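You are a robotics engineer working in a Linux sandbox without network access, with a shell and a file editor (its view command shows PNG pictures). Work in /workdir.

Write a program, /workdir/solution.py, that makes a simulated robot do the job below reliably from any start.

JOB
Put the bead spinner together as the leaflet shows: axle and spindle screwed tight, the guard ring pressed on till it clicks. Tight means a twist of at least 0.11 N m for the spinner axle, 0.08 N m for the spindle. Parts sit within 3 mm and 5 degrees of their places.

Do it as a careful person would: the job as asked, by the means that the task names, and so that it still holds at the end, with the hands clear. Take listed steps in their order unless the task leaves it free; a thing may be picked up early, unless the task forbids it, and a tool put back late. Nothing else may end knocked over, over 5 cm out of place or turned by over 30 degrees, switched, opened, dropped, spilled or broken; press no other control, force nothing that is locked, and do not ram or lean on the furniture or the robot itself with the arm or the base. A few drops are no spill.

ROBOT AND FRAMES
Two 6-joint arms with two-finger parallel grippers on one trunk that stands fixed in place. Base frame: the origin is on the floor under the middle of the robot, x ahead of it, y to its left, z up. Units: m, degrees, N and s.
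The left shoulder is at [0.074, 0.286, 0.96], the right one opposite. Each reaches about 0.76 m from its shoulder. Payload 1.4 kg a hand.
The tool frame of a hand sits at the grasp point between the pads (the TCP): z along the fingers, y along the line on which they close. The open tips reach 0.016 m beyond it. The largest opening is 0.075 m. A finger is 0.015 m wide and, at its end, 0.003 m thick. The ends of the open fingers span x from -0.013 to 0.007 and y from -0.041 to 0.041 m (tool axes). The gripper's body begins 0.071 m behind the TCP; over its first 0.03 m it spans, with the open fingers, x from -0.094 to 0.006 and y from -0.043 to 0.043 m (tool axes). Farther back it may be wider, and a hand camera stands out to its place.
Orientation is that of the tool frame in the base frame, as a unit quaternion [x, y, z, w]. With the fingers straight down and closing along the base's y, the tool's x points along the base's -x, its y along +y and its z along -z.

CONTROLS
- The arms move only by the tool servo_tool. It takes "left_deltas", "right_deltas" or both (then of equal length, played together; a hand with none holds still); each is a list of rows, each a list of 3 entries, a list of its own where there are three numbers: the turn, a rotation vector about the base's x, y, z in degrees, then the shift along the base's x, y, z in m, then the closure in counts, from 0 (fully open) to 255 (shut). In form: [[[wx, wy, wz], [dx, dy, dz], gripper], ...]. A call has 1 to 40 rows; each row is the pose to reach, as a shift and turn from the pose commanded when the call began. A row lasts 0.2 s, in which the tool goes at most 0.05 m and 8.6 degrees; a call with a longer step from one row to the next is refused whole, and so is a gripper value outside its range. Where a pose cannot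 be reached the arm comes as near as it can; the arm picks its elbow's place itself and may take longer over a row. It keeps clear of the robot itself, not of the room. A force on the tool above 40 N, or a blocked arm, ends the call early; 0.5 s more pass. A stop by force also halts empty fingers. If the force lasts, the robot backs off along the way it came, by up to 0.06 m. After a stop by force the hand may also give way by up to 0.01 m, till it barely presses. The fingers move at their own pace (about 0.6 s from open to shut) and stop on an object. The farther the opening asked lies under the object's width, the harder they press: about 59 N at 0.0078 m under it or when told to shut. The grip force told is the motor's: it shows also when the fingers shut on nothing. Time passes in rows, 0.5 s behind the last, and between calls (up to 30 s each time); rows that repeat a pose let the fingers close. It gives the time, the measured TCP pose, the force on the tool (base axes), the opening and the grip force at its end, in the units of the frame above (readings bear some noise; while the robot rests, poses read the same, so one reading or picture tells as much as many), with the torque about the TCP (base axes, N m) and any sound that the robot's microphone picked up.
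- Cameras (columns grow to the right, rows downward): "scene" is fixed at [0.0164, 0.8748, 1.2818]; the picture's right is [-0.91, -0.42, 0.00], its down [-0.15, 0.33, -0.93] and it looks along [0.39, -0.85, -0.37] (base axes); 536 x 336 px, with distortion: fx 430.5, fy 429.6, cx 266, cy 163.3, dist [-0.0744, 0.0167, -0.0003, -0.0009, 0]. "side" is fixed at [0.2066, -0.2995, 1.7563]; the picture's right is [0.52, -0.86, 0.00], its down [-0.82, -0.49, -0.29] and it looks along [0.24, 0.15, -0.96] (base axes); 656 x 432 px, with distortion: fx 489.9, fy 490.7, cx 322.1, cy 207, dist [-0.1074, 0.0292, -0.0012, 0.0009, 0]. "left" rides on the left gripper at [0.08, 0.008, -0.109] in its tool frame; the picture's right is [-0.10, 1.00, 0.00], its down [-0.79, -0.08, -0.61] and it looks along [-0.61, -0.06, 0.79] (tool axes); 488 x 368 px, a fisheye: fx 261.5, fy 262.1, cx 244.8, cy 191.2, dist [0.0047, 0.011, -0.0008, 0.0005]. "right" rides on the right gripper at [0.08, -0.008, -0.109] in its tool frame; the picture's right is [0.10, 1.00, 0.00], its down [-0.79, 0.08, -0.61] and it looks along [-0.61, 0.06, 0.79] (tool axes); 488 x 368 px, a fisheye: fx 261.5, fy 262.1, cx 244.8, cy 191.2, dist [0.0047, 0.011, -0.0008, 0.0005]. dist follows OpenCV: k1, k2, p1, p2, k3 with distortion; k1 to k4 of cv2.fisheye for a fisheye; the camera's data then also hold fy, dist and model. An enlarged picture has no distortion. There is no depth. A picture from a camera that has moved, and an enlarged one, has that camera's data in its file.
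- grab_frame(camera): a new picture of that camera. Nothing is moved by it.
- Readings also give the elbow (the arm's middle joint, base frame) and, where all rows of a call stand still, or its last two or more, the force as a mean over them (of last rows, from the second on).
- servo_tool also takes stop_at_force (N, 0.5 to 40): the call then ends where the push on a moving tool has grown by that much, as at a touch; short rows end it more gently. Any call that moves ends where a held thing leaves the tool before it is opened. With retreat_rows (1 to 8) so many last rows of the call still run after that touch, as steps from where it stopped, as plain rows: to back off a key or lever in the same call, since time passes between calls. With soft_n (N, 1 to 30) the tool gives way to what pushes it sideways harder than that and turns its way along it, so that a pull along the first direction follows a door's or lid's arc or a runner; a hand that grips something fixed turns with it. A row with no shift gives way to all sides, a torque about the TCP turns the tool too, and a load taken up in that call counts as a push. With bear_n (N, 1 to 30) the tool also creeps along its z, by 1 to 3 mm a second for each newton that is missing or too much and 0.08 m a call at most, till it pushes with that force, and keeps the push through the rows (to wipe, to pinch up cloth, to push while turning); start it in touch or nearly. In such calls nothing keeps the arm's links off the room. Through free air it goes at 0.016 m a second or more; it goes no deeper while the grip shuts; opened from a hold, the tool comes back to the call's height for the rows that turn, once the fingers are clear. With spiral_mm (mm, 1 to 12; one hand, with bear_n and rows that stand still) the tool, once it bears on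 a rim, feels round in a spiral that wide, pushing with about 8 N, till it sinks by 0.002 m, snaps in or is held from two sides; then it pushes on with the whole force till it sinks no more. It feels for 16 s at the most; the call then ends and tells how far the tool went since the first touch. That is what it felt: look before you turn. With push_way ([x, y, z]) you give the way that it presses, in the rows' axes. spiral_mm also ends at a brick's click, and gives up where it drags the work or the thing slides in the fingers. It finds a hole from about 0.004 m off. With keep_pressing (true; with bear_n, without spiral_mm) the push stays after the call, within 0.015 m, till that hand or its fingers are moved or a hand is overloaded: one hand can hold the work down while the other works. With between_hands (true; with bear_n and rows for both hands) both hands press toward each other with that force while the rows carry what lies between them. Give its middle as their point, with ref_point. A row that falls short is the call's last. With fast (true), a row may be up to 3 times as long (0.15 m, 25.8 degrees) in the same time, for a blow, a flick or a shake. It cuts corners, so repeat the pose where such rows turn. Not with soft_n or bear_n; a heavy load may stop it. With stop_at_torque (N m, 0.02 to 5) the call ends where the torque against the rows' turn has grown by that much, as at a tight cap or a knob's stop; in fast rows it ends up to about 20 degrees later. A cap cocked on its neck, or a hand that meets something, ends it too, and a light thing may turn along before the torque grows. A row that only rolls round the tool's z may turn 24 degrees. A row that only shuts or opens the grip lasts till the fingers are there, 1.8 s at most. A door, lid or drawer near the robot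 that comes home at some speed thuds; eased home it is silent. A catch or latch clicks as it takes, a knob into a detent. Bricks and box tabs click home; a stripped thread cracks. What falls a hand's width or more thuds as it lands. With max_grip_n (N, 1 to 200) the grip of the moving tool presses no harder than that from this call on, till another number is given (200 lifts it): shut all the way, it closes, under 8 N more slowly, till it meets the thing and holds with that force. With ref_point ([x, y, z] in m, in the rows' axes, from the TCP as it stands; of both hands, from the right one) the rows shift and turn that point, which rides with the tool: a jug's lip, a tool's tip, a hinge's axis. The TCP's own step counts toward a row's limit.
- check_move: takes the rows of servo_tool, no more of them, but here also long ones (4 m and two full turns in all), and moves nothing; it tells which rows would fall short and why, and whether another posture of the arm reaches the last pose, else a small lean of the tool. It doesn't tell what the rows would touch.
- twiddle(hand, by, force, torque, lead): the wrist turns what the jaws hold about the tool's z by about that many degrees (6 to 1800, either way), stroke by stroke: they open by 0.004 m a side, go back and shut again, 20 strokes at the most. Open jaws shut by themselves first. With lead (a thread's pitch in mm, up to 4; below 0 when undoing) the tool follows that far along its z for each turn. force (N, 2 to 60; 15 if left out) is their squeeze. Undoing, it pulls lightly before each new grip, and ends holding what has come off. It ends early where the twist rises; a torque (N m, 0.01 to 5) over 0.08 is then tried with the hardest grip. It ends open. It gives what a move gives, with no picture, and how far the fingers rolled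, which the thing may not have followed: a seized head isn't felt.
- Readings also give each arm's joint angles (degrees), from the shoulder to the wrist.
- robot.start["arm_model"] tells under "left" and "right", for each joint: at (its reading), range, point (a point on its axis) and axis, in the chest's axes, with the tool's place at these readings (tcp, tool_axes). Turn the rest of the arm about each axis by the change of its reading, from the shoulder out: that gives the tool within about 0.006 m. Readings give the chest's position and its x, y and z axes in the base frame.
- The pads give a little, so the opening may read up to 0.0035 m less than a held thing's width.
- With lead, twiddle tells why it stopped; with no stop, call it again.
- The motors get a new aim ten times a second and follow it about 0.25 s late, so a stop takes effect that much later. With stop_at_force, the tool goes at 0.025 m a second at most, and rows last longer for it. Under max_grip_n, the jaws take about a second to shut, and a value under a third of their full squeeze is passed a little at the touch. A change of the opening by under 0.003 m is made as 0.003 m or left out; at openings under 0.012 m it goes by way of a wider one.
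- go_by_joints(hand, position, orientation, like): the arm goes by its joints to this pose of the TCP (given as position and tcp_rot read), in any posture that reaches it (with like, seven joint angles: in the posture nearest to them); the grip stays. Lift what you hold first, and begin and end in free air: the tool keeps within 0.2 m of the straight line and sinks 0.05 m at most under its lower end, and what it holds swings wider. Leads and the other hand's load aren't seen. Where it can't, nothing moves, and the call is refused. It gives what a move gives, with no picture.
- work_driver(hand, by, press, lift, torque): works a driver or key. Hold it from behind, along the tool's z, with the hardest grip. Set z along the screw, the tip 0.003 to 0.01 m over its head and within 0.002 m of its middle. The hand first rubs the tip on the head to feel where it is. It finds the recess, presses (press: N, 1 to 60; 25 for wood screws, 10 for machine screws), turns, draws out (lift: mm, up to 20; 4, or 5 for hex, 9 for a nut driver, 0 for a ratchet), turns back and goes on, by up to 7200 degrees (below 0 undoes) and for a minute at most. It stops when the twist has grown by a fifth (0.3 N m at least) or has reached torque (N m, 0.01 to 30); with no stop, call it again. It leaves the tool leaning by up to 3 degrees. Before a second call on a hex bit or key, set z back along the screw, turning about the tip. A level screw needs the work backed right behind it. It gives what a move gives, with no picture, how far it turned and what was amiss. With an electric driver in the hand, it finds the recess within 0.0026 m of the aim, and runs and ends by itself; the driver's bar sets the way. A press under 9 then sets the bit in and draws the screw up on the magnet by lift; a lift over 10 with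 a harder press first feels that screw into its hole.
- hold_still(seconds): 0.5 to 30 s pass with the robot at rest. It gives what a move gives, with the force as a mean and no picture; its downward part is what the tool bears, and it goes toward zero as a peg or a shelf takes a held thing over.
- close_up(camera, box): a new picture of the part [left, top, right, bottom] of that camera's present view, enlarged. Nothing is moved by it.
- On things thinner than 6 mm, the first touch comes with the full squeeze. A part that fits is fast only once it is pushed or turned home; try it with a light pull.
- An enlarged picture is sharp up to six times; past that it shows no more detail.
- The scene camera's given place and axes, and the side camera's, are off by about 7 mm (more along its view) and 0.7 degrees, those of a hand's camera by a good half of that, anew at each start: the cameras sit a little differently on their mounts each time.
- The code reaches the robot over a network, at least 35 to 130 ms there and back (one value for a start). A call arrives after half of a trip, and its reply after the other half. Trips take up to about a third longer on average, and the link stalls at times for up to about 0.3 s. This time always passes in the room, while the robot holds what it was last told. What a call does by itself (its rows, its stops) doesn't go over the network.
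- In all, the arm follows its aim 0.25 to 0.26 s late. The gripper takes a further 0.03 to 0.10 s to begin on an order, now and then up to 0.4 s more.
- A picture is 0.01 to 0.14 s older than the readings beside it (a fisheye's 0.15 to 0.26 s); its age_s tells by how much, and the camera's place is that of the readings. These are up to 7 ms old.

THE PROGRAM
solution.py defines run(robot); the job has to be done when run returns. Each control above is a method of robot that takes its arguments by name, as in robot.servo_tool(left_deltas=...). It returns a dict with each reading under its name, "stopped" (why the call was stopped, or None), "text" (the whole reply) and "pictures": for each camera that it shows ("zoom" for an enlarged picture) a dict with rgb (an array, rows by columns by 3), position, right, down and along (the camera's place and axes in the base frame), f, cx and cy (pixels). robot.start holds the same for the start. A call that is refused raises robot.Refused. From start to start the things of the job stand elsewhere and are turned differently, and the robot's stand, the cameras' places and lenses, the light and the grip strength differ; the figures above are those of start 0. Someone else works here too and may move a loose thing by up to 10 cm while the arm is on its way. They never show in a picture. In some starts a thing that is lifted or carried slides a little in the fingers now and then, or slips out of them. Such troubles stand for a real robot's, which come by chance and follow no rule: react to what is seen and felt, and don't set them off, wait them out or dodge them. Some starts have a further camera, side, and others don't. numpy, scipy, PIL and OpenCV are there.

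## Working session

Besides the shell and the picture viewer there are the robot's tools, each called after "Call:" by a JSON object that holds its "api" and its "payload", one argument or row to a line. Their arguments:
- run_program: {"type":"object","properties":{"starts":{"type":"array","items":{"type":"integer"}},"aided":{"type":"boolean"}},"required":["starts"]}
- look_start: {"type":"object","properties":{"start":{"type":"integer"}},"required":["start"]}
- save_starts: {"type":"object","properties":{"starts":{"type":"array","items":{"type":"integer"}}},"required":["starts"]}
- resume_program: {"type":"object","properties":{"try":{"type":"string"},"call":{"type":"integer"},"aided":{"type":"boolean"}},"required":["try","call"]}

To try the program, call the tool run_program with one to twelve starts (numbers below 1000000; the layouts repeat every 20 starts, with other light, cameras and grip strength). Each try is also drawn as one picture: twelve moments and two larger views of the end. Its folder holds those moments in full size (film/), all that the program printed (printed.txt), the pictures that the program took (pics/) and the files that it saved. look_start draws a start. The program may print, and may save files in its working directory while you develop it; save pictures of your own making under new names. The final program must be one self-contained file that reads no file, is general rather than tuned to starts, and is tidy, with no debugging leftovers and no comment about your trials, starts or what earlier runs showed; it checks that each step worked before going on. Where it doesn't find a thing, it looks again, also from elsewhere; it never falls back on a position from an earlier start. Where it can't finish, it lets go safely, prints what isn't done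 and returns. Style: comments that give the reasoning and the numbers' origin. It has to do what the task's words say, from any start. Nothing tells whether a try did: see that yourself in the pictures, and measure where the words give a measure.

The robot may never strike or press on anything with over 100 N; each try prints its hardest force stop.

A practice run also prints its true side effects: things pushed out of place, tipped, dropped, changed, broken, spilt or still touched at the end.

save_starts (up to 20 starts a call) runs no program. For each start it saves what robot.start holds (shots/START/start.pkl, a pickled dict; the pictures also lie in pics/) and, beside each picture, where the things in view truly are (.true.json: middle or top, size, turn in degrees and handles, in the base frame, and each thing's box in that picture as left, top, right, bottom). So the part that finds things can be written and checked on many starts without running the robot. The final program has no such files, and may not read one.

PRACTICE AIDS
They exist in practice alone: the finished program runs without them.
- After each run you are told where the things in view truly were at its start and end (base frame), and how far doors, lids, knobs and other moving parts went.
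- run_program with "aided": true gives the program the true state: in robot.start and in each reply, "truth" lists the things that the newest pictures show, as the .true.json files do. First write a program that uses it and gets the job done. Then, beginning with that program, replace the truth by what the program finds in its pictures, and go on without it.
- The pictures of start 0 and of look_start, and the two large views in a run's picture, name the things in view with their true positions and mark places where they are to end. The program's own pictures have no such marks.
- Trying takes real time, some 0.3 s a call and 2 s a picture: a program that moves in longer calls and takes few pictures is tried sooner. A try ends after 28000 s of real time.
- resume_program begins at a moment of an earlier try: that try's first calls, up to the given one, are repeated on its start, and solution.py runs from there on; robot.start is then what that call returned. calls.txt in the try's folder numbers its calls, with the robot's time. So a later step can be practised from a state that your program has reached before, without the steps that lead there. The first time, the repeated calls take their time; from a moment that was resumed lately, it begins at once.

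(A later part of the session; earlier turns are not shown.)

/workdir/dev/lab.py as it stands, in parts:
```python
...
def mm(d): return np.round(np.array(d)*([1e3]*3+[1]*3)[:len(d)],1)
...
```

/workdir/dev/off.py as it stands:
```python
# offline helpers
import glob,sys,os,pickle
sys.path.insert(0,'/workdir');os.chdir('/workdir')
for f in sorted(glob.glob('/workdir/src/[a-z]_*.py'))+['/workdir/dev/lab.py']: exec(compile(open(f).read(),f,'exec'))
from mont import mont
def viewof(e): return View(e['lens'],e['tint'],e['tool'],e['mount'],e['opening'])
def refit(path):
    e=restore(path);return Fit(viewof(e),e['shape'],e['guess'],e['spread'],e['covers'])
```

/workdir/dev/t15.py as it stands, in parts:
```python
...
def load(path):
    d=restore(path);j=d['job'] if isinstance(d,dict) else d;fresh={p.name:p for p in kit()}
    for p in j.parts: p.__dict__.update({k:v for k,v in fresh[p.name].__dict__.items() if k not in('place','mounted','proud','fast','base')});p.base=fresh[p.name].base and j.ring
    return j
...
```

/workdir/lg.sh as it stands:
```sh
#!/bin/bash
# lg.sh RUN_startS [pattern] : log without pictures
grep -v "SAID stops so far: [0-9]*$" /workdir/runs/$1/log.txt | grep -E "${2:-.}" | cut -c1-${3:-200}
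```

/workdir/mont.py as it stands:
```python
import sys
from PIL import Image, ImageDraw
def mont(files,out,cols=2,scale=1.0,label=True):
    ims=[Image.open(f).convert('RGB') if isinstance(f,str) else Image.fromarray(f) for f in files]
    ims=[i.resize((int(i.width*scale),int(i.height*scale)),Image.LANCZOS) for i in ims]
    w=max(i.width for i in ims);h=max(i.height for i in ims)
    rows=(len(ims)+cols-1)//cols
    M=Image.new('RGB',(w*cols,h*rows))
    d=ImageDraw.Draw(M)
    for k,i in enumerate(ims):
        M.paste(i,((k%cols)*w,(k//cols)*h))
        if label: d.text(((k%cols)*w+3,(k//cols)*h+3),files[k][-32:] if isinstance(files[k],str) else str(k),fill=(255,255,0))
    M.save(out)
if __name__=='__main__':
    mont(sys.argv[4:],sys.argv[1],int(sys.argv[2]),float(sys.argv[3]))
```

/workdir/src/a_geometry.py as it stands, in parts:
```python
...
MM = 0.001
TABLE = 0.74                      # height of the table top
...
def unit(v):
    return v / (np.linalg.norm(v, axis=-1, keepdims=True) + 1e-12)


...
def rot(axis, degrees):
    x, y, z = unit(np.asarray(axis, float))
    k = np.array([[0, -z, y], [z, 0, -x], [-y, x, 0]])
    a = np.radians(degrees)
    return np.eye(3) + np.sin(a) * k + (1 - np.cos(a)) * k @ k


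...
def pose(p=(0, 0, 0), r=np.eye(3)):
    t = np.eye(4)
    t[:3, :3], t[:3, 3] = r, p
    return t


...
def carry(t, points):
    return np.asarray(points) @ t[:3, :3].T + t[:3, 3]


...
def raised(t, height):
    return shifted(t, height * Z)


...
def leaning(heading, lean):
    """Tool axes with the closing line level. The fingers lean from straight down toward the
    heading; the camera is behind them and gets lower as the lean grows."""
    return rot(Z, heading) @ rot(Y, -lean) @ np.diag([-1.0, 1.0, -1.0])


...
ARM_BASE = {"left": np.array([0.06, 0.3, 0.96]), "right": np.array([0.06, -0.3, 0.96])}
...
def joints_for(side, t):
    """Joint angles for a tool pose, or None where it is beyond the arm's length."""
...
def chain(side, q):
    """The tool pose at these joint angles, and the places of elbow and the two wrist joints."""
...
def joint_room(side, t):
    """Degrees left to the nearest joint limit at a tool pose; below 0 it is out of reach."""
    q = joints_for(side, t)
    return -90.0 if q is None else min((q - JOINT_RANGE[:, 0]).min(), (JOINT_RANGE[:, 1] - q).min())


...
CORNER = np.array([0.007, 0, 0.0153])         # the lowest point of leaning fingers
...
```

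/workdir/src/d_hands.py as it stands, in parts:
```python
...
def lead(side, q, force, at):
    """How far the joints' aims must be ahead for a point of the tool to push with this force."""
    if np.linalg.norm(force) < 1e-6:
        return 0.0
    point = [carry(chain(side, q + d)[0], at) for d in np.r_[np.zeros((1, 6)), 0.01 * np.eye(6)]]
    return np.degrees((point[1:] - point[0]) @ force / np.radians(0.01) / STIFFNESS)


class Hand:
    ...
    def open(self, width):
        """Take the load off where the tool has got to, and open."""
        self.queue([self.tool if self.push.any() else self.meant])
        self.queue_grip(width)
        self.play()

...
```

```bash
cd /workdir; cat dev/t14.py; for r in 035_start3 039_start10 040_start7 041_start0 041_start6 041_start7 041_start17; do echo == $r; ./lg.sh $r "CONFIRMED guard|snap|AT guard" 160 | head -5; grep -B14 "heard: snap" runs/$r/replies.txt | grep -E "wrist_force|wrist_torque" | head -4; done; cat runs/026_start10/printed.txt | tail -30 | cut -c1-200
```

```text
exec(open('/workdir/dev/off.py').read())
last=None
for f in sorted(glob.glob('runs/%s/fit*.pkl'%sys.argv[1])):
    e=restore(f);t=[(x['centre'],x['tilt'],x['yaw']) for x in e['truth'].get(sys.argv[2],[])]
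    if t and t!=last: print(f[-7:-4],e['tag'],t);last=t
== 035_start3
 349  663.2 AT guard ring right hd 69 lean 25 room 64 miss [-0.5 -0.9 -0.6]
 373  687.7 CONFIRMED guard ring T:d ring [0.442, -0.113] y60 t0 z0.803 T:r foot [0.441, -0.136] y-93 t0 z0.74
 383  706.0 AT guard ring left hd -52 lean 45 room 69 miss [-0.2  0.1 -1. ]
 394  720.5 AT guard ring left hd -52 lean 45 room 69 miss [-0.8  0.1  0.8]
 397  724.6 SAID heard: snap | stops so far: 4 | stopped in row 3 (left hand): the arm was blocked (hand on something outside); the commanded pose is now the me
right_wrist_force: [-0.1, 1.6, 0.2]
right_wrist_torque: [0.0, 0.0, 0.0]
== 039_start10
 314  555.8 AT guard ring right hd 39 lean 25 room 70 miss [ 0.5 -0.1  0.4]
 337  579.9 CONFIRMED guard ring T:d ring [0.461, -0.077] y-129 t0 z0.803 T:r foot [0.458, -0.099] y-94 t0 z0.74
 344  591.5 AT guard ring right hd -73 lean 10 room 20 miss [-0.9  0.7 -0.1]
 353  601.0 SAID heard: snap
 356  603.8 CONFIRMED guard ring T:d ring [0.46, -0.077] y-129 t0 z0.802 T:r foot [0.458, -0.099] y-94 t0 z0.74
right_wrist_force: [2.0, 1.5, 20.6]
right_wrist_torque: [0.0, 0.07, -0.02]
== 040_start7
 259  486.8 AT guard ring left hd -59 lean 25 room 50 miss [ 0.4 -0.5  0.4]
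 282  511.8 CONFIRMED guard ring T:d ring [0.511, 0.074] y-86 t0 z0.803 T:r foot [0.51, 0.097] y95 t0 z0.74
 289  524.4 AT guard ring left hd 84 lean 5 room 12 miss [ 0.   0.5 -1.2]
 300  536.1 SAID heard: snap
 303  539.3 CONFIRMED guard ring T:d ring [0.512, 0.074] y-86 t0 z0.802 T:r foot [0.51, 0.097] y95 t0 z0.74
right_wrist_force: [0.0, -0.3, 0.2]
right_wrist_torque: [-0.02, 0.04, 0.03]
== 041_start0
 302  671.0 AT guard ring right hd 29 lean 35 room 71 miss [0.4 0.3 0.3]
 323  692.7 CONFIRMED guard ring T:d ring [0.537, -0.066] y85 t0 z0.803 T:r foot [0.531, -0.088] y-108 t0 z0.74
 333  706.2 AT guard ring right hd -27 lean 30 room 26 miss [ 0.6 -0.6  0.8]
 341  714.6 SAID heard: snap
 344  717.3 CONFIRMED guard ring T:d ring [0.538, -0.066] y84 t0 z0.802 T:r foot [0.531, -0.088] y-108 t0 z0.74
right_wrist_force: [0.2, 0.1, 18.3]
right_wrist_torque: [0.01, -0.11, -0.05]
== 041_start6
 276  567.8 AT guard ring right hd 89 lean 25 room 45 miss [-0.   0.4  0.5]
 293  590.4 CONFIRMED guard ring T:d ring [0.399, -0.08] y-29 t0 z0.803 T:r foot [0.4, -0.102] y-89 t0 z0.74
 302  604.2 AT guard ring right hd -58 lean 15 room 31 miss [-0.8 -0.9  0.1]
 312  615.1 SAID heard: snap
 315  618.2 CONFIRMED guard ring T:d ring [0.399, -0.079] y-29 t0 z0.802 T:r foot [0.4, -0.102] y-89 t0 z0.74
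right_wrist_force: [-0.6, -1.2, 20.4]
right_wrist_torque: [0.04, -0.05, -0.06]
== 041_start7
 273  516.1 AT guard ring left hd -59 lean 25 room 50 miss [-0.  -0.1  0.9]
 291  536.0 CONFIRMED guard ring T:d ring [0.509, 0.074] y-86 t0 z0.803 T:r foot [0.508, 0.097] y93 t0 z0.74
 299  550.2 AT guard ring left hd 83 lean 5 room 14 miss [-0.3  0.1 -1. ]
 310  561.7 SAID heard: snap
 313  564.9 CONFIRMED guard ring T:d ring [0.509, 0.074] y-87 t0 z0.802 T:r foot [0.508, 0.097] y93 t0 z0.74
right_wrist_force: [0.0, -0.2, 0.6]
right_wrist_torque: [-0.01, -0.02, 0.01]
== 041_start17
 279  518.5 AT guard ring right hd 29 lean 45 room 66 miss [-0.3 -0.6  0.8]
 298  539.5 CONFIRMED guard ring T:d ring [0.554, 0.0] y-1 t0 z0.803 T:r foot [0.553, -0.022] y-91 t0 z0.74
 308  552.5 AT guard ring right hd -2 lean 35 room 24 miss [0.5 1.6 1.5]
 328  576.2 AT guard ring right hd -2 lean 35 room 24 miss [-0.3 -0.7 -1.9]
 347  598.9 AT guard ring right hd -2 lean 35 room 24 miss [0.7 0.8 1. ]
   on [-2.22 -1.91  0.06  1.07  0.86  0.  ] sup 0.71/356 sd [0.08 0.1  0.13 0.16 0.15 0.01]
2 [ 0.11 -2.89 23.59] [-0.45 -0.09 -0.03] [ 1.  -1.9  4.3] [] [0.461, -0.081, 0.815] 4 [0.798, 0.833]
5 [-0.19 -2.42 21.98] [-0.69 -0.12  0.09] [-2.8  2.2  5.7] [] [0.46, -0.081, 0.815] 5 [0.798, 0.833]
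8 [-1.01 -2.51 21.29] [-0.71  0.2   0.11] [ 1.  -0.4  8.4] [] [0.46, -0.082, 0.815] 5 [0.797, 0.833]
12 [-2.47 -2.66 17.99] [-0.78  0.73  0.12] [ 0.9 -1.4 12.4] [] [0.46, -0.082, 0.815] 6 [0.796, 0.834]
16 [-5.02 -2.59 15.65] [-0.67  1.47  0.08] [-1.3  2.7 16.7] [] [0.459, -0.082, 0.815] 6 [0.795, 0.835]
20 [-6.36 -1.18 11.99] [-0.71  2.16  0.16] [ 0.4  1.3 20.5] ['heard: snap'] [0.46, -0.081, 0.814] 6 [0.795, 0.834]
   on [-0.03 -0.97 -0.5   0.98  0.57 -0.  ] sup 0.70/377 sd [0.08 0.09 0.14 0.15 0.15 0.01]
   T guard ring [0.461, -0.08, 0.814] yaw -83.0 tilt 0 [0.802, 0.826] 
   T spinner bowl [0.461, -0.079, 0.803] yaw 75.0 tilt 0 [0.774, 0.833] 
   T spinner foot [0.457, -0.102, 0.75] yaw -100.0 tilt 0 [0.74, 0.761] 
```

View /workdir/runs/044_start17/film/11_569s.png

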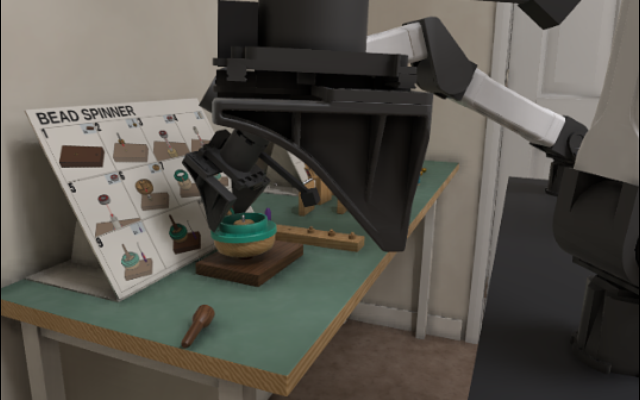

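```bash
cd /workdir; cat dev/off.py; cat > dev/t19.py <<'E'
exec(open('/workdir/dev/off.py').read())
import json
def ld(side,t,F,at):
    q=joints_for(side,t)
    return np.linalg.norm((chain(side,q+lead(side,q,F,at))[0]-t)[:3,3])*1e3
for s in (8,12,15,17,19,0,7,3,6):
    ths=[t for f in glob.glob(f'shots/{s}/pics/*.true.json') for t in (lambda j:j['things'] if isinstance(j,dict) else j)(json.load(open(f)))]
    f=[t for t in ths if t['name']=='spinner foot'][0]
    foot=pose([*f['centre'][:2],TABLE],rot(Z,f['yaw']));out=[]
    c=carry(foot,np.array([-23,0,73])*MM)
    for x,tilt in ((22,0),(-26,0),(-26,6),(-26,12),(0,0)):
      best=[]
      for side in ARM_BASE:
        rad=unit((c-ARM_BASE[side])*[1,1,0])
        for lean in range(0,55,5):
            for hd in range(-90,91,10):
                t=pose(c+rot(Z,hd)@X*x*MM,leaning(hd,lean))@pose(-CORNER)
                if joint_room(side,t)>2 and joint_room(side,raised(t,.03))>0: best.append((round(ld(side,t,22*(-Z+np.tan(np.radians(tilt))*rad),CORNER)),side[0],lean,hd))
      out.append(min(best))
    print(s,mm(c)[:2],out)
E
python dev/t19.py
```

```text
# offline helpers
import glob,sys,os,pickle
sys.path.insert(0,'/workdir');os.chdir('/workdir')
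for f in sorted(glob.glob('/workdir/src/[a-z]_*.py'))+['/workdir/dev/lab.py']: exec(compile(open(f).read(),f,'exec'))
from mont import mont
def viewof(e): return View(e['lens'],e['tint'],e['tool'],e['mount'],e['opening'])
def refit(path):
    e=restore(path);return Fit(viewof(e),e['shape'],e['guess'],e['spread'],e['covers'])
8 [563.2  30. ] [(165, 'l', 30, -60), (131, 'l', 20, 0), (118, 'l', 20, 0), (107, 'l', 20, -50), (148, 'l', 25, 0)]
12 [569.2  52. ] [(161, 'l', 35, -80), (128, 'l', 20, 10), (116, 'l', 20, 10), (105, 'l', 20, -60), (145, 'l', 25, 10)]
15 [554.8 -16. ] [(165, 'r', 35, 80), (130, 'r', 20, 0), (118, 'r', 20, 0), (107, 'r', 20, 0), (151, 'r', 25, 10)]
17 [554.4   1. ] [(174, 'l', 30, -20), (134, 'l', 20, -40), (122, 'l', 20, -40), (110, 'l', 20, -40), (154, 'l', 25, -40)]
19 [568.2 -83. ] [(148, 'r', 30, -30), (116, 'r', 15, 0), (105, 'r', 15, 0), (95, 'r', 15, 20), (133, 'r', 20, 40)]
0 [550. -59.] [(144, 'r', 30, -30), (114, 'r', 15, -10), (103, 'r', 15, -10), (93, 'r', 15, 10), (129, 'r', 20, -10)]
7 [514.   70.1] [(100, 'l', 15, 80), (90, 'l', 5, -40), (85, 'l', 5, -40), (79, 'l', 10, -40), (102, 'l', 10, -50)]
3 [ 444.  -122.1] [(73, 'r', 20, -90), (64, 'r', 0, 20), (59, 'r', 5, 10), (53, 'r', 10, 10), (71, 'r', 0, 20)]
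6 [402.8 -82. ] [(70, 'r', 20, -80), (59, 'r', 0, 30), (54, 'r', 5, 30), (49, 'r', 10, 10), (66, 'r', 0, 30)]
```

```bash
cd /workdir; cat runs/041_start*/log.txt runs/040_start*/log.txt | grep -E " o[0-9]{3} " | awk '{split($6,a,"/"); print $5, a[1]}' | python -c "
import sys,collections,numpy as np
d=collections.defaultdict(list)
for l in sys.stdin:
    k,v=l.split();d[k].append(float(v))
for k,v in d.items(): print(k,len(v),np.round(np.percentile(v,[0,2,5,10,25,50,90]),2))
"; grep -hE " o[0-9]{3} . sight 0\.[0-7]" runs/041_start*/log.txt runs/040_start*/log.txt | cut -c1-100 | head -40; grep -E " o[0-9]{3} . FOOT 0\.[0-7]" runs/041_start*/log.txt runs/040_start*/log.txt | cut -c1-120 | head -40
```

```text
sight 211 [0.53 0.56 0.6  0.68 0.81 0.9  0.99]
AXLE 111 [0.41 0.46 0.48 0.5  0.56 0.62 0.81]
FOOT 47 [0.43 0.44 0.47 0.48 0.68 0.85 0.97]
BEARING 67 [0.64 0.65 0.66 0.66 0.69 0.76 0.86]
Stack 52 [0.04 0.04 0.05 0.06 0.44 0.56 0.67]
SLEEVE 60 [0.62 0.63 0.67 0.68 0.71 0.9  0.98]
BOWL 35 [0.76 0.77 0.78 0.8  0.86 0.89 0.94]
RING 92 [0.06 0.1  0.19 0.44 0.87 0.91 0.96]
SPINDLE 69 [0.78 0.81 0.84 0.86 0.88 0.91 0.95]
NEEDLE 71 [0.   0.   0.   0.65 0.82 0.93 1.  ]
   9   14.4   o003 l sight 0.76/109 s1.0 [-0.2 -0.7 -0.4 -0.1  0.2 -0.5]
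  16   28.3   o006 r sight 0.65/142 s1.1 [ 0.7  0.5 -0.5  0.2  0.2  0.4]
 457 1077.3   o111 l sight 0.58/48 s1.2 [ 0.  -1.1 -0.3 -0.1 -0.1 -0.1]
   5    9.8   o001 l sight 0.64/199 s2.3 [ 4.4 -0.2 -0.5 -0.3  0.4 -2.3]
  16   28.9   o006 r sight 0.68/131 s0.9 [-0.2 -0.4 -0.   0.2  0.1  0. ]
 208  414.6   o054 l sight 0.58/226 s1.8 [ 0.1  1.3 -0.  -0.1 -0.3  0.1]
   5    9.2   o001 l sight 0.77/197 s0.8 [ 1.1  2.5 -0.2 -0.1  0.   0.5]
  12   23.3   o004 r sight 0.74/136 s1.1 [ 0.8  0.9 -0.9  0.2 -0.1  0.1]
  16   29.3   o006 r sight 0.68/136 s1.3 [ 0.3 -0.1 -0.7  0.3 -0.1  0.4]
  14   26.9   o005 r sight 0.74/163 s1.7 [ 2.5  0.9 -0.2  0.3  0.4  1. ]
  16   29.1   o006 r sight 0.64/154 s0.9 [ 0.8  0.6 -0.4  0.2  0.2  0.2]
 252  531.4   o071 r sight 0.60/77 s0.5 [ 0.2  0.1 -0.1 -0.1  0.1 -0.1]
 514 1146.7   o123 r sight 0.62/177 s3.2 [-1.2 -2.5 -0.   0.2 -0.3  0.4]
 620 1267.2   o148 l sight 0.54/109 s3.9 [-0.6  0.6 -0.3 -0.8  0.2  0.2]
 622 1270.6   o149 l sight 0.54/76 s2.7 [ 0.7 -1.5 -1.2 -0.1  0.7 -0.3]
 627 1281.4   o151 r sight 0.53/97 s1.7 [ 0.2 -0.1 -0.4  0.   0.1  0.1]
 631 1287.5   o152 r sight 0.62/103 s3.3 [-0.4 -0.4 -0.1  0.4 -0.   0.4]
 637 1305.5   o154 l sight 0.68/41 s2.1 [ 0.4 -0.7  0.1 -0.   0.1  0.1]
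 641 1311.3   o156 l sight 0.59/39 s2.7 [ 1.2 -1.3 -0.8  0.5  0.1  0.3]
 646 1322.3   o158 r sight 0.53/110 s2.6 [ 0.1 -0.2 -0.1  0.3  0.3  0.2]
 648 1324.5   o159 r sight 0.65/92 s1.6 [-0.1 -0.2 -0.3  0.1 -0.2  0.2]
 665 1365.6   o165 r sight 0.60/130 s2.5 [-0.3 -0.2 -0.   0.4 -0.2  0.2]
 671 1385.2   o167 l sight 0.58/108 s3.4 [-0.6  0.7  0.1 -0.9 -0.   0.1]
 673 1388.8   o168 l sight 0.58/73 s1.9 [ 0.3 -0.8 -0.8 -0.1  0.6 -0.2]
 678 1399.4   o170 r sight 0.69/71 s0.9 [ 0.1  0.  -0.2  0.   0.1  0.1]
 682 1405.7   o171 r sight 0.65/107 s2.6 [-0.2  0.1 -0.1  0.6 -0.   0.3]
 697 1442.6   o177 r sight 0.55/112 s2.2 [ 0.1 -0.1 -0.   0.3  0.3  0.2]
 699 1444.8   o178 r sight 0.64/92 s1.4 [-0.1 -0.2 -0.   0.2 -0.1  0.1]
   7   12.0   o002 l sight 0.71/158 s1.1 [-0.1  1.5 -0.2 -0.3  0.  -0.5]
 312  564.9   o088 l sight 0.77/115 s1.9 [-0.3 -0.1 -0.1  0.3 -0.1  0.2]
 381  861.4   o101 l sight 0.79/107 s0.9 [-0.2 -0.1  0.   0.1 -0.1  0.1]
   9   14.2   o003 l sight 0.78/109 s1.7 [-0.6 -1.2 -0.7 -0.2  0.2 -0.8]
  16   27.9   o006 r sight 0.71/144 s0.8 [ 0.5  0.4 -0.4  0.1  0.1  0.3]
   5    8.9   o001 l sight 0.70/136 s2.6 [ 3.6 -9.2 -0.9 -0.1  0.3 -3.2]
  16   28.0   o006 r sight 0.70/133 s0.9 [-0.3 -0.4  0.   0.2  0.1 -0.1]
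   5    9.4   o001 l sight 0.75/197 s0.8 [ 1.3  2.4 -0.2 -0.1  0.   0.4]
  12   23.3   o004 r sight 0.73/136 s1.2 [ 0.4  0.6 -0.9  0.2 -0.1  0. ]
  16   29.1   o006 r sight 0.68/137 s1.5 [ 0.3 -0.1 -0.8  0.4 -0.   0.5]
  14   26.5   o005 r sight 0.77/162 s1.7 [ 2.7  1.1 -0.2  0.3  0.4  1. ]
  16   28.7   o006 r sight 0.60/151 s1.0 [ 1.   0.7 -0.4  0.2  0.2  0.3]
runs/041_start0/log.txt: 497 1143.8   o122 r FOOT 0.67/217 s1.7 [-0.8  1.3  0.1  0.4  0.  -0.4]
runs/041_start0/log.txt: 503 1148.4   o124 r FOOT 0.71/228 s1.4 [-0.6  1.2 -0.5 -0.1  0.   0. ]
runs/041_start0/log.txt: 510 1155.9   o126 r FOOT 0.70/227 s1.6 [-0.9  1.2 -0.2  0.   0.1  0.2]
runs/041_start12/log.txt:  72  130.9   o022 l FOOT 0.76/144 s1.7 [ 0.7 -1.3  0.3 -0.2  0.  -0.4]
runs/041_start12/log.txt:  82  140.2   o024 l FOOT 0.75/136 s2.1 [ 1.5  1.3  0.4 -0.  -0.4  0. ]
runs/041_start12/log.txt:  89  146.7   o026 l FOOT 0.76/139 s0.7 [0.4 0.4 0.  0.  0.2 0. ]
runs/041_start17/log.txt:  72  120.4   o024 r FOOT 0.77/124 s2.6 [1.  2.  0.1 0.4 0.5 0.3]
runs/041_start17/log.txt:  84  132.5   o026 r FOOT 0.78/124 s0.5 [ 0.3  0.1  0.3  0.  -0.1 -0. ]
runs/041_start6/log.txt: 522 1153.1   o127 r FOOT 0.60/194 s3.2 [ 2.9 -2.2 -0.2 -0.2 -0.2  0.7]
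runs/041_start6/log.txt: 528 1158.1   o129 r FOOT 0.48/193 s1.2 [ 1.   0.3 -0.2  0.2 -0.1  0.1]
runs/041_start6/log.txt: 539 1168.8   o133 r FOOT 0.43/200 s1.6 [-0.2 -0.2  1.4  0.1  0.  -0.3]
runs/041_start6/log.txt: 547 1178.0   o135 r FOOT 0.47/205 s1.5 [ 0.6 -1.3  0.3  0.  -0.2 -0. ]
runs/041_start6/log.txt: 558 1189.8   o137 r FOOT 0.44/209 s0.9 [-0.3 -0.4 -0.4 -0.   0.3  0. ]
runs/041_start6/log.txt: 566 1198.8   o139 r FOOT 0.48/212 s0.6 [ 0.3  0.4  0.2  0.  -0.1 -0. ]
runs/041_start6/log.txt: 577 1210.8   o141 r FOOT 0.47/209 s0.8 [-0.4 -0.7  0.2  0.1 -0.   0.1]
runs/041_start6/log.txt: 588 1222.7   o143 r FOOT 0.47/210 s1.7 [ 0.5 -1.6 -0.   0.  -0.2 -0.1]
runs/041_start6/log.txt: 598 1233.7   o145 r FOOT 0.49/212 s1.4 [-0.7  1.2 -0.1 -0.  -0.1  0.2]
runs/041_start6/log.txt: 610 1246.7   o147 r FOOT 0.48/212 s0.9 [ 0.4 -0.5  0.4  0.1  0.1 -0.2]
runs/041_start7/log.txt: 465 1006.0   o121 l FOOT 0.73/215 s1.3 [ 0.5  0.7 -0.6 -0.3 -0.   0.2]
runs/041_start7/log.txt: 477 1018.6   o123 l FOOT 0.74/218 s1.7 [-0.9 -1.3 -0.3  0.2  0.1 -0.2]
runs/040_start7/log.txt:  40   82.3   o014 r FOOT 0.64/165 s2.7 [ 1.9  1.4 -0.7  0.5  0.2  0.2]
```

View /workdir/v/AXLE.png

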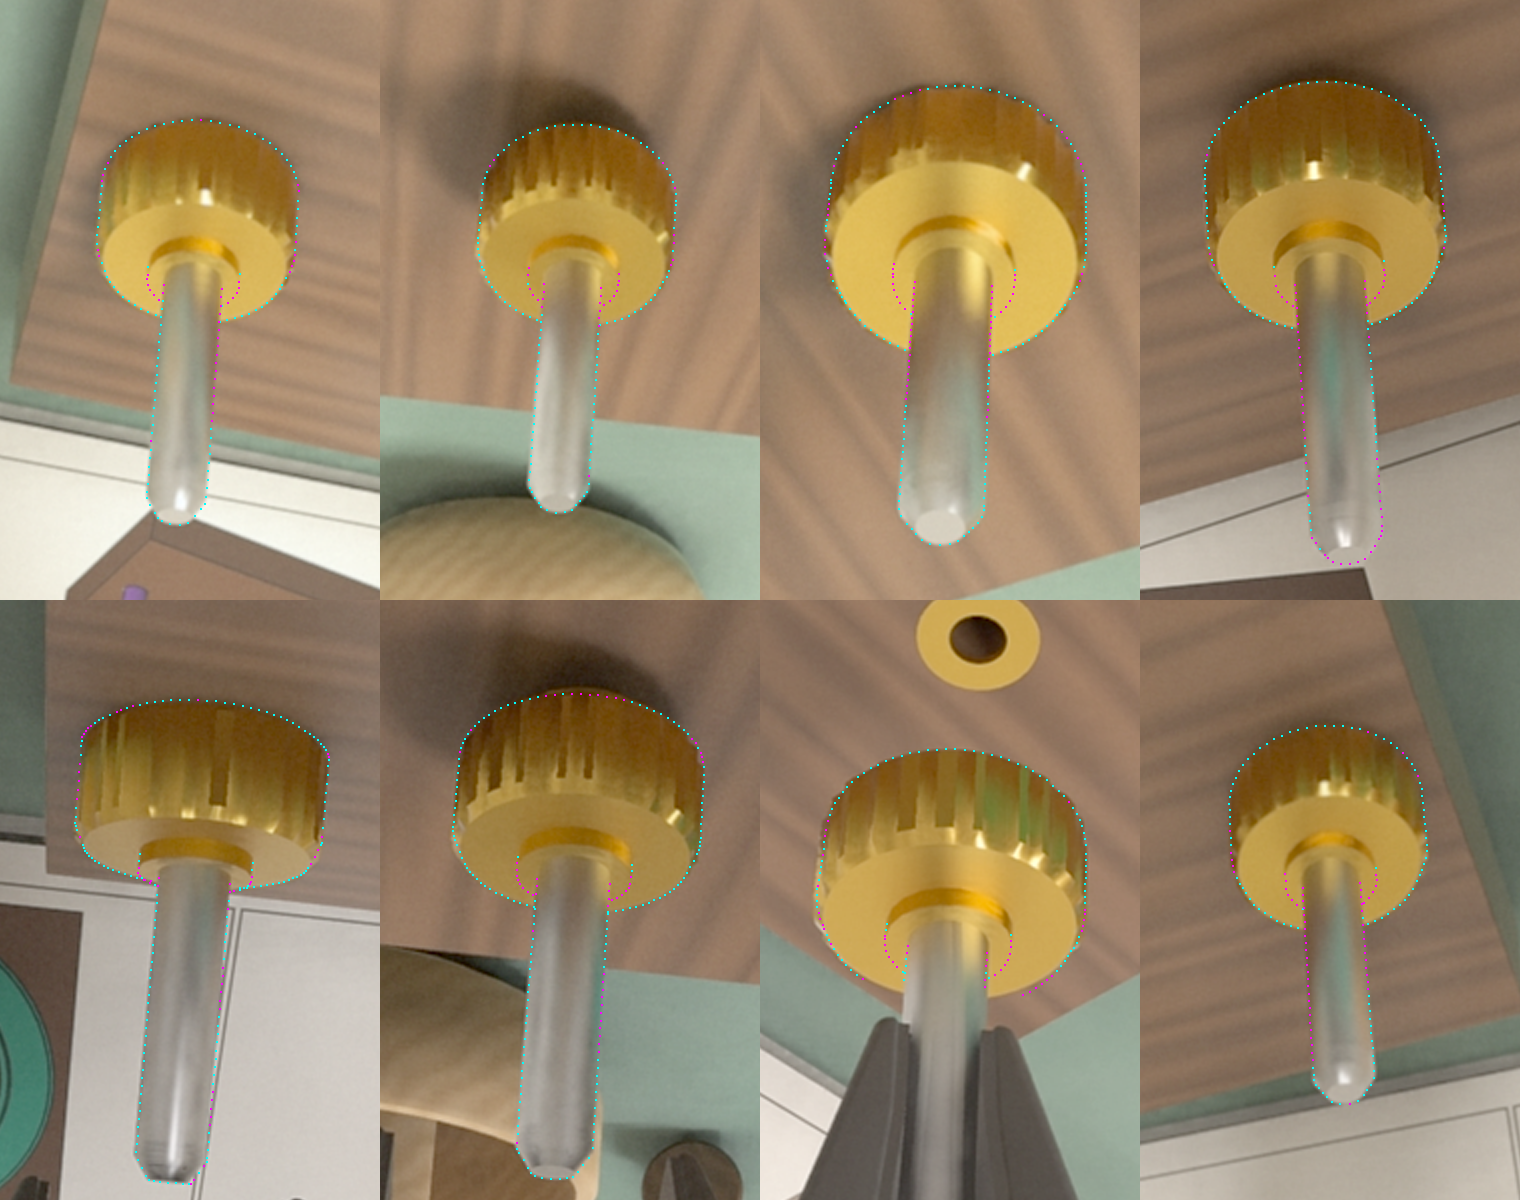

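```bash
cd /workdir; grep -E " o[0-9]{3} . (Stack|RING|NEEDLE) 0\.[0-3]" runs/041_start*/log.txt runs/040_start*/log.txt | cut -c1-120 | head -60; grep -hE "sight|FOOT" runs/041_start6/log.txt | sed -n '/ o123 /,$p' | head -0
```

```text
runs/041_start12/log.txt: 214  419.2   o056 l Stack 0.04/348 s1.5 [-1.5 -1.3 -0.3  0.1 -0.1 -0. ]
runs/041_start12/log.txt: 217  420.8   o058 l Stack 0.05/351 s1.4 [-0.5 -1.5  0.7  0.2 -0.   0. ]
runs/041_start12/log.txt: 228  429.7   o063 l Stack 0.09/330 s2.8 [ 5.4  3.7  0.9 -0.1  0.2  0. ]
runs/041_start12/log.txt: 232  432.2   o065 l Stack 0.08/339 s2.8 [ 4.7  4.9  0.6 -0.1  0.1 -0. ]
runs/041_start12/log.txt: 241  441.1   o068 l Stack 0.04/331 s0.8 [ 1.2  1.6  0.1  0.1 -0.  -0. ]
runs/041_start12/log.txt: 245  443.7   o070 l Stack 0.06/345 s0.5 [ 0.3  0.7  0.3 -0.   0.1 -0. ]
runs/041_start12/log.txt: 256  452.9   o075 l Stack 0.05/329 s0.9 [ 2.2  0.6  0.1 -0.1  0.  -0. ]
runs/041_start12/log.txt: 261  456.5   o077 l Stack 0.07/353 s1.4 [ 3.   1.5  0.5  0.  -0.  -0. ]
runs/041_start12/log.txt: 271  465.9   o080 l Stack 0.06/327 s2.0 [2.6 4.4 0.1 0.  0.  0. ]
runs/041_start12/log.txt: 275  468.5   o082 l Stack 0.09/350 s2.0 [ 2.7  4.3 -0.2 -0.1  0.  -0. ]
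runs/041_start12/log.txt: 287  478.6   o087 l Stack 0.09/333 s2.9 [ 5.2  4.6  0.8 -0.2  0.1 -0. ]
runs/041_start12/log.txt: 293  483.0   o089 l Stack 0.04/348 s1.5 [ 3.1  1.3  0.6 -0.1  0.1  0. ]
runs/041_start6/log.txt: 633 1295.5   o153 r NEEDLE 0.00/102 s0.0 [ 0.  0.  0. -0.  0.  0.]
runs/041_start6/log.txt: 650 1334.0   o160 r NEEDLE 0.00/44 s0.0 [ 0.  0.  0. -0. -0.  0.]
runs/041_start6/log.txt: 667 1374.2   o166 r NEEDLE 0.00/99 s0.0 [ 0.  0.  0.  0. -0. -0.]
runs/041_start6/log.txt: 684 1414.5   o172 r NEEDLE 0.00/38 s0.0 [ 0.  0.  0.  0. -0. -0.]
runs/041_start6/log.txt: 701 1453.6   o179 r NEEDLE 0.00/78 s0.0 [0. 0. 0. 0. 0. 0.]
runs/040_start7/log.txt: 347  609.5   o095 r RING 0.06/163 s1.9 [-2.4 -2.  -1.3 -0.1  0.1 -0. ]
runs/040_start7/log.txt: 353  614.2   o097 r RING 0.10/219 s3.2 [-4.1 -3.6 -2.2 -0.3  0.1  0. ]
runs/040_start7/log.txt: 364  622.7   o102 r RING 0.19/277 s2.3 [-1.1  4.   1.4 -0.3  0.2  0. ]
runs/040_start7/log.txt: 370  627.4   o104 r RING 0.22/266 s1.8 [ 2.3  0.8  1.4 -0.  -0.1 -0. ]
runs/040_start7/log.txt: 379  634.5   o108 r RING 0.22/290 s2.5 [ 2.1 -0.6  1.8  0.   0.3 -0. ]
runs/040_start7/log.txt: 385  639.1   o110 r RING 0.24/282 s1.6 [-1.1 -1.3 -0.5 -0.3  0.3 -0. ]
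runs/040_start7/log.txt: 393  645.8   o113 r RING 0.10/209 s0.9 [-1.2 -1.  -0.5  0.   0.2 -0. ]
runs/040_start7/log.txt: 411  659.0   o120 r RING 0.11/282 s1.6 [ 2.1  1.3  1.2 -0.1 -0.1  0. ]
runs/040_start7/log.txt: 417  663.6   o122 r RING 0.19/276 s2.4 [0.2 3.4 1.8 0.3 0.3 0. ]
```

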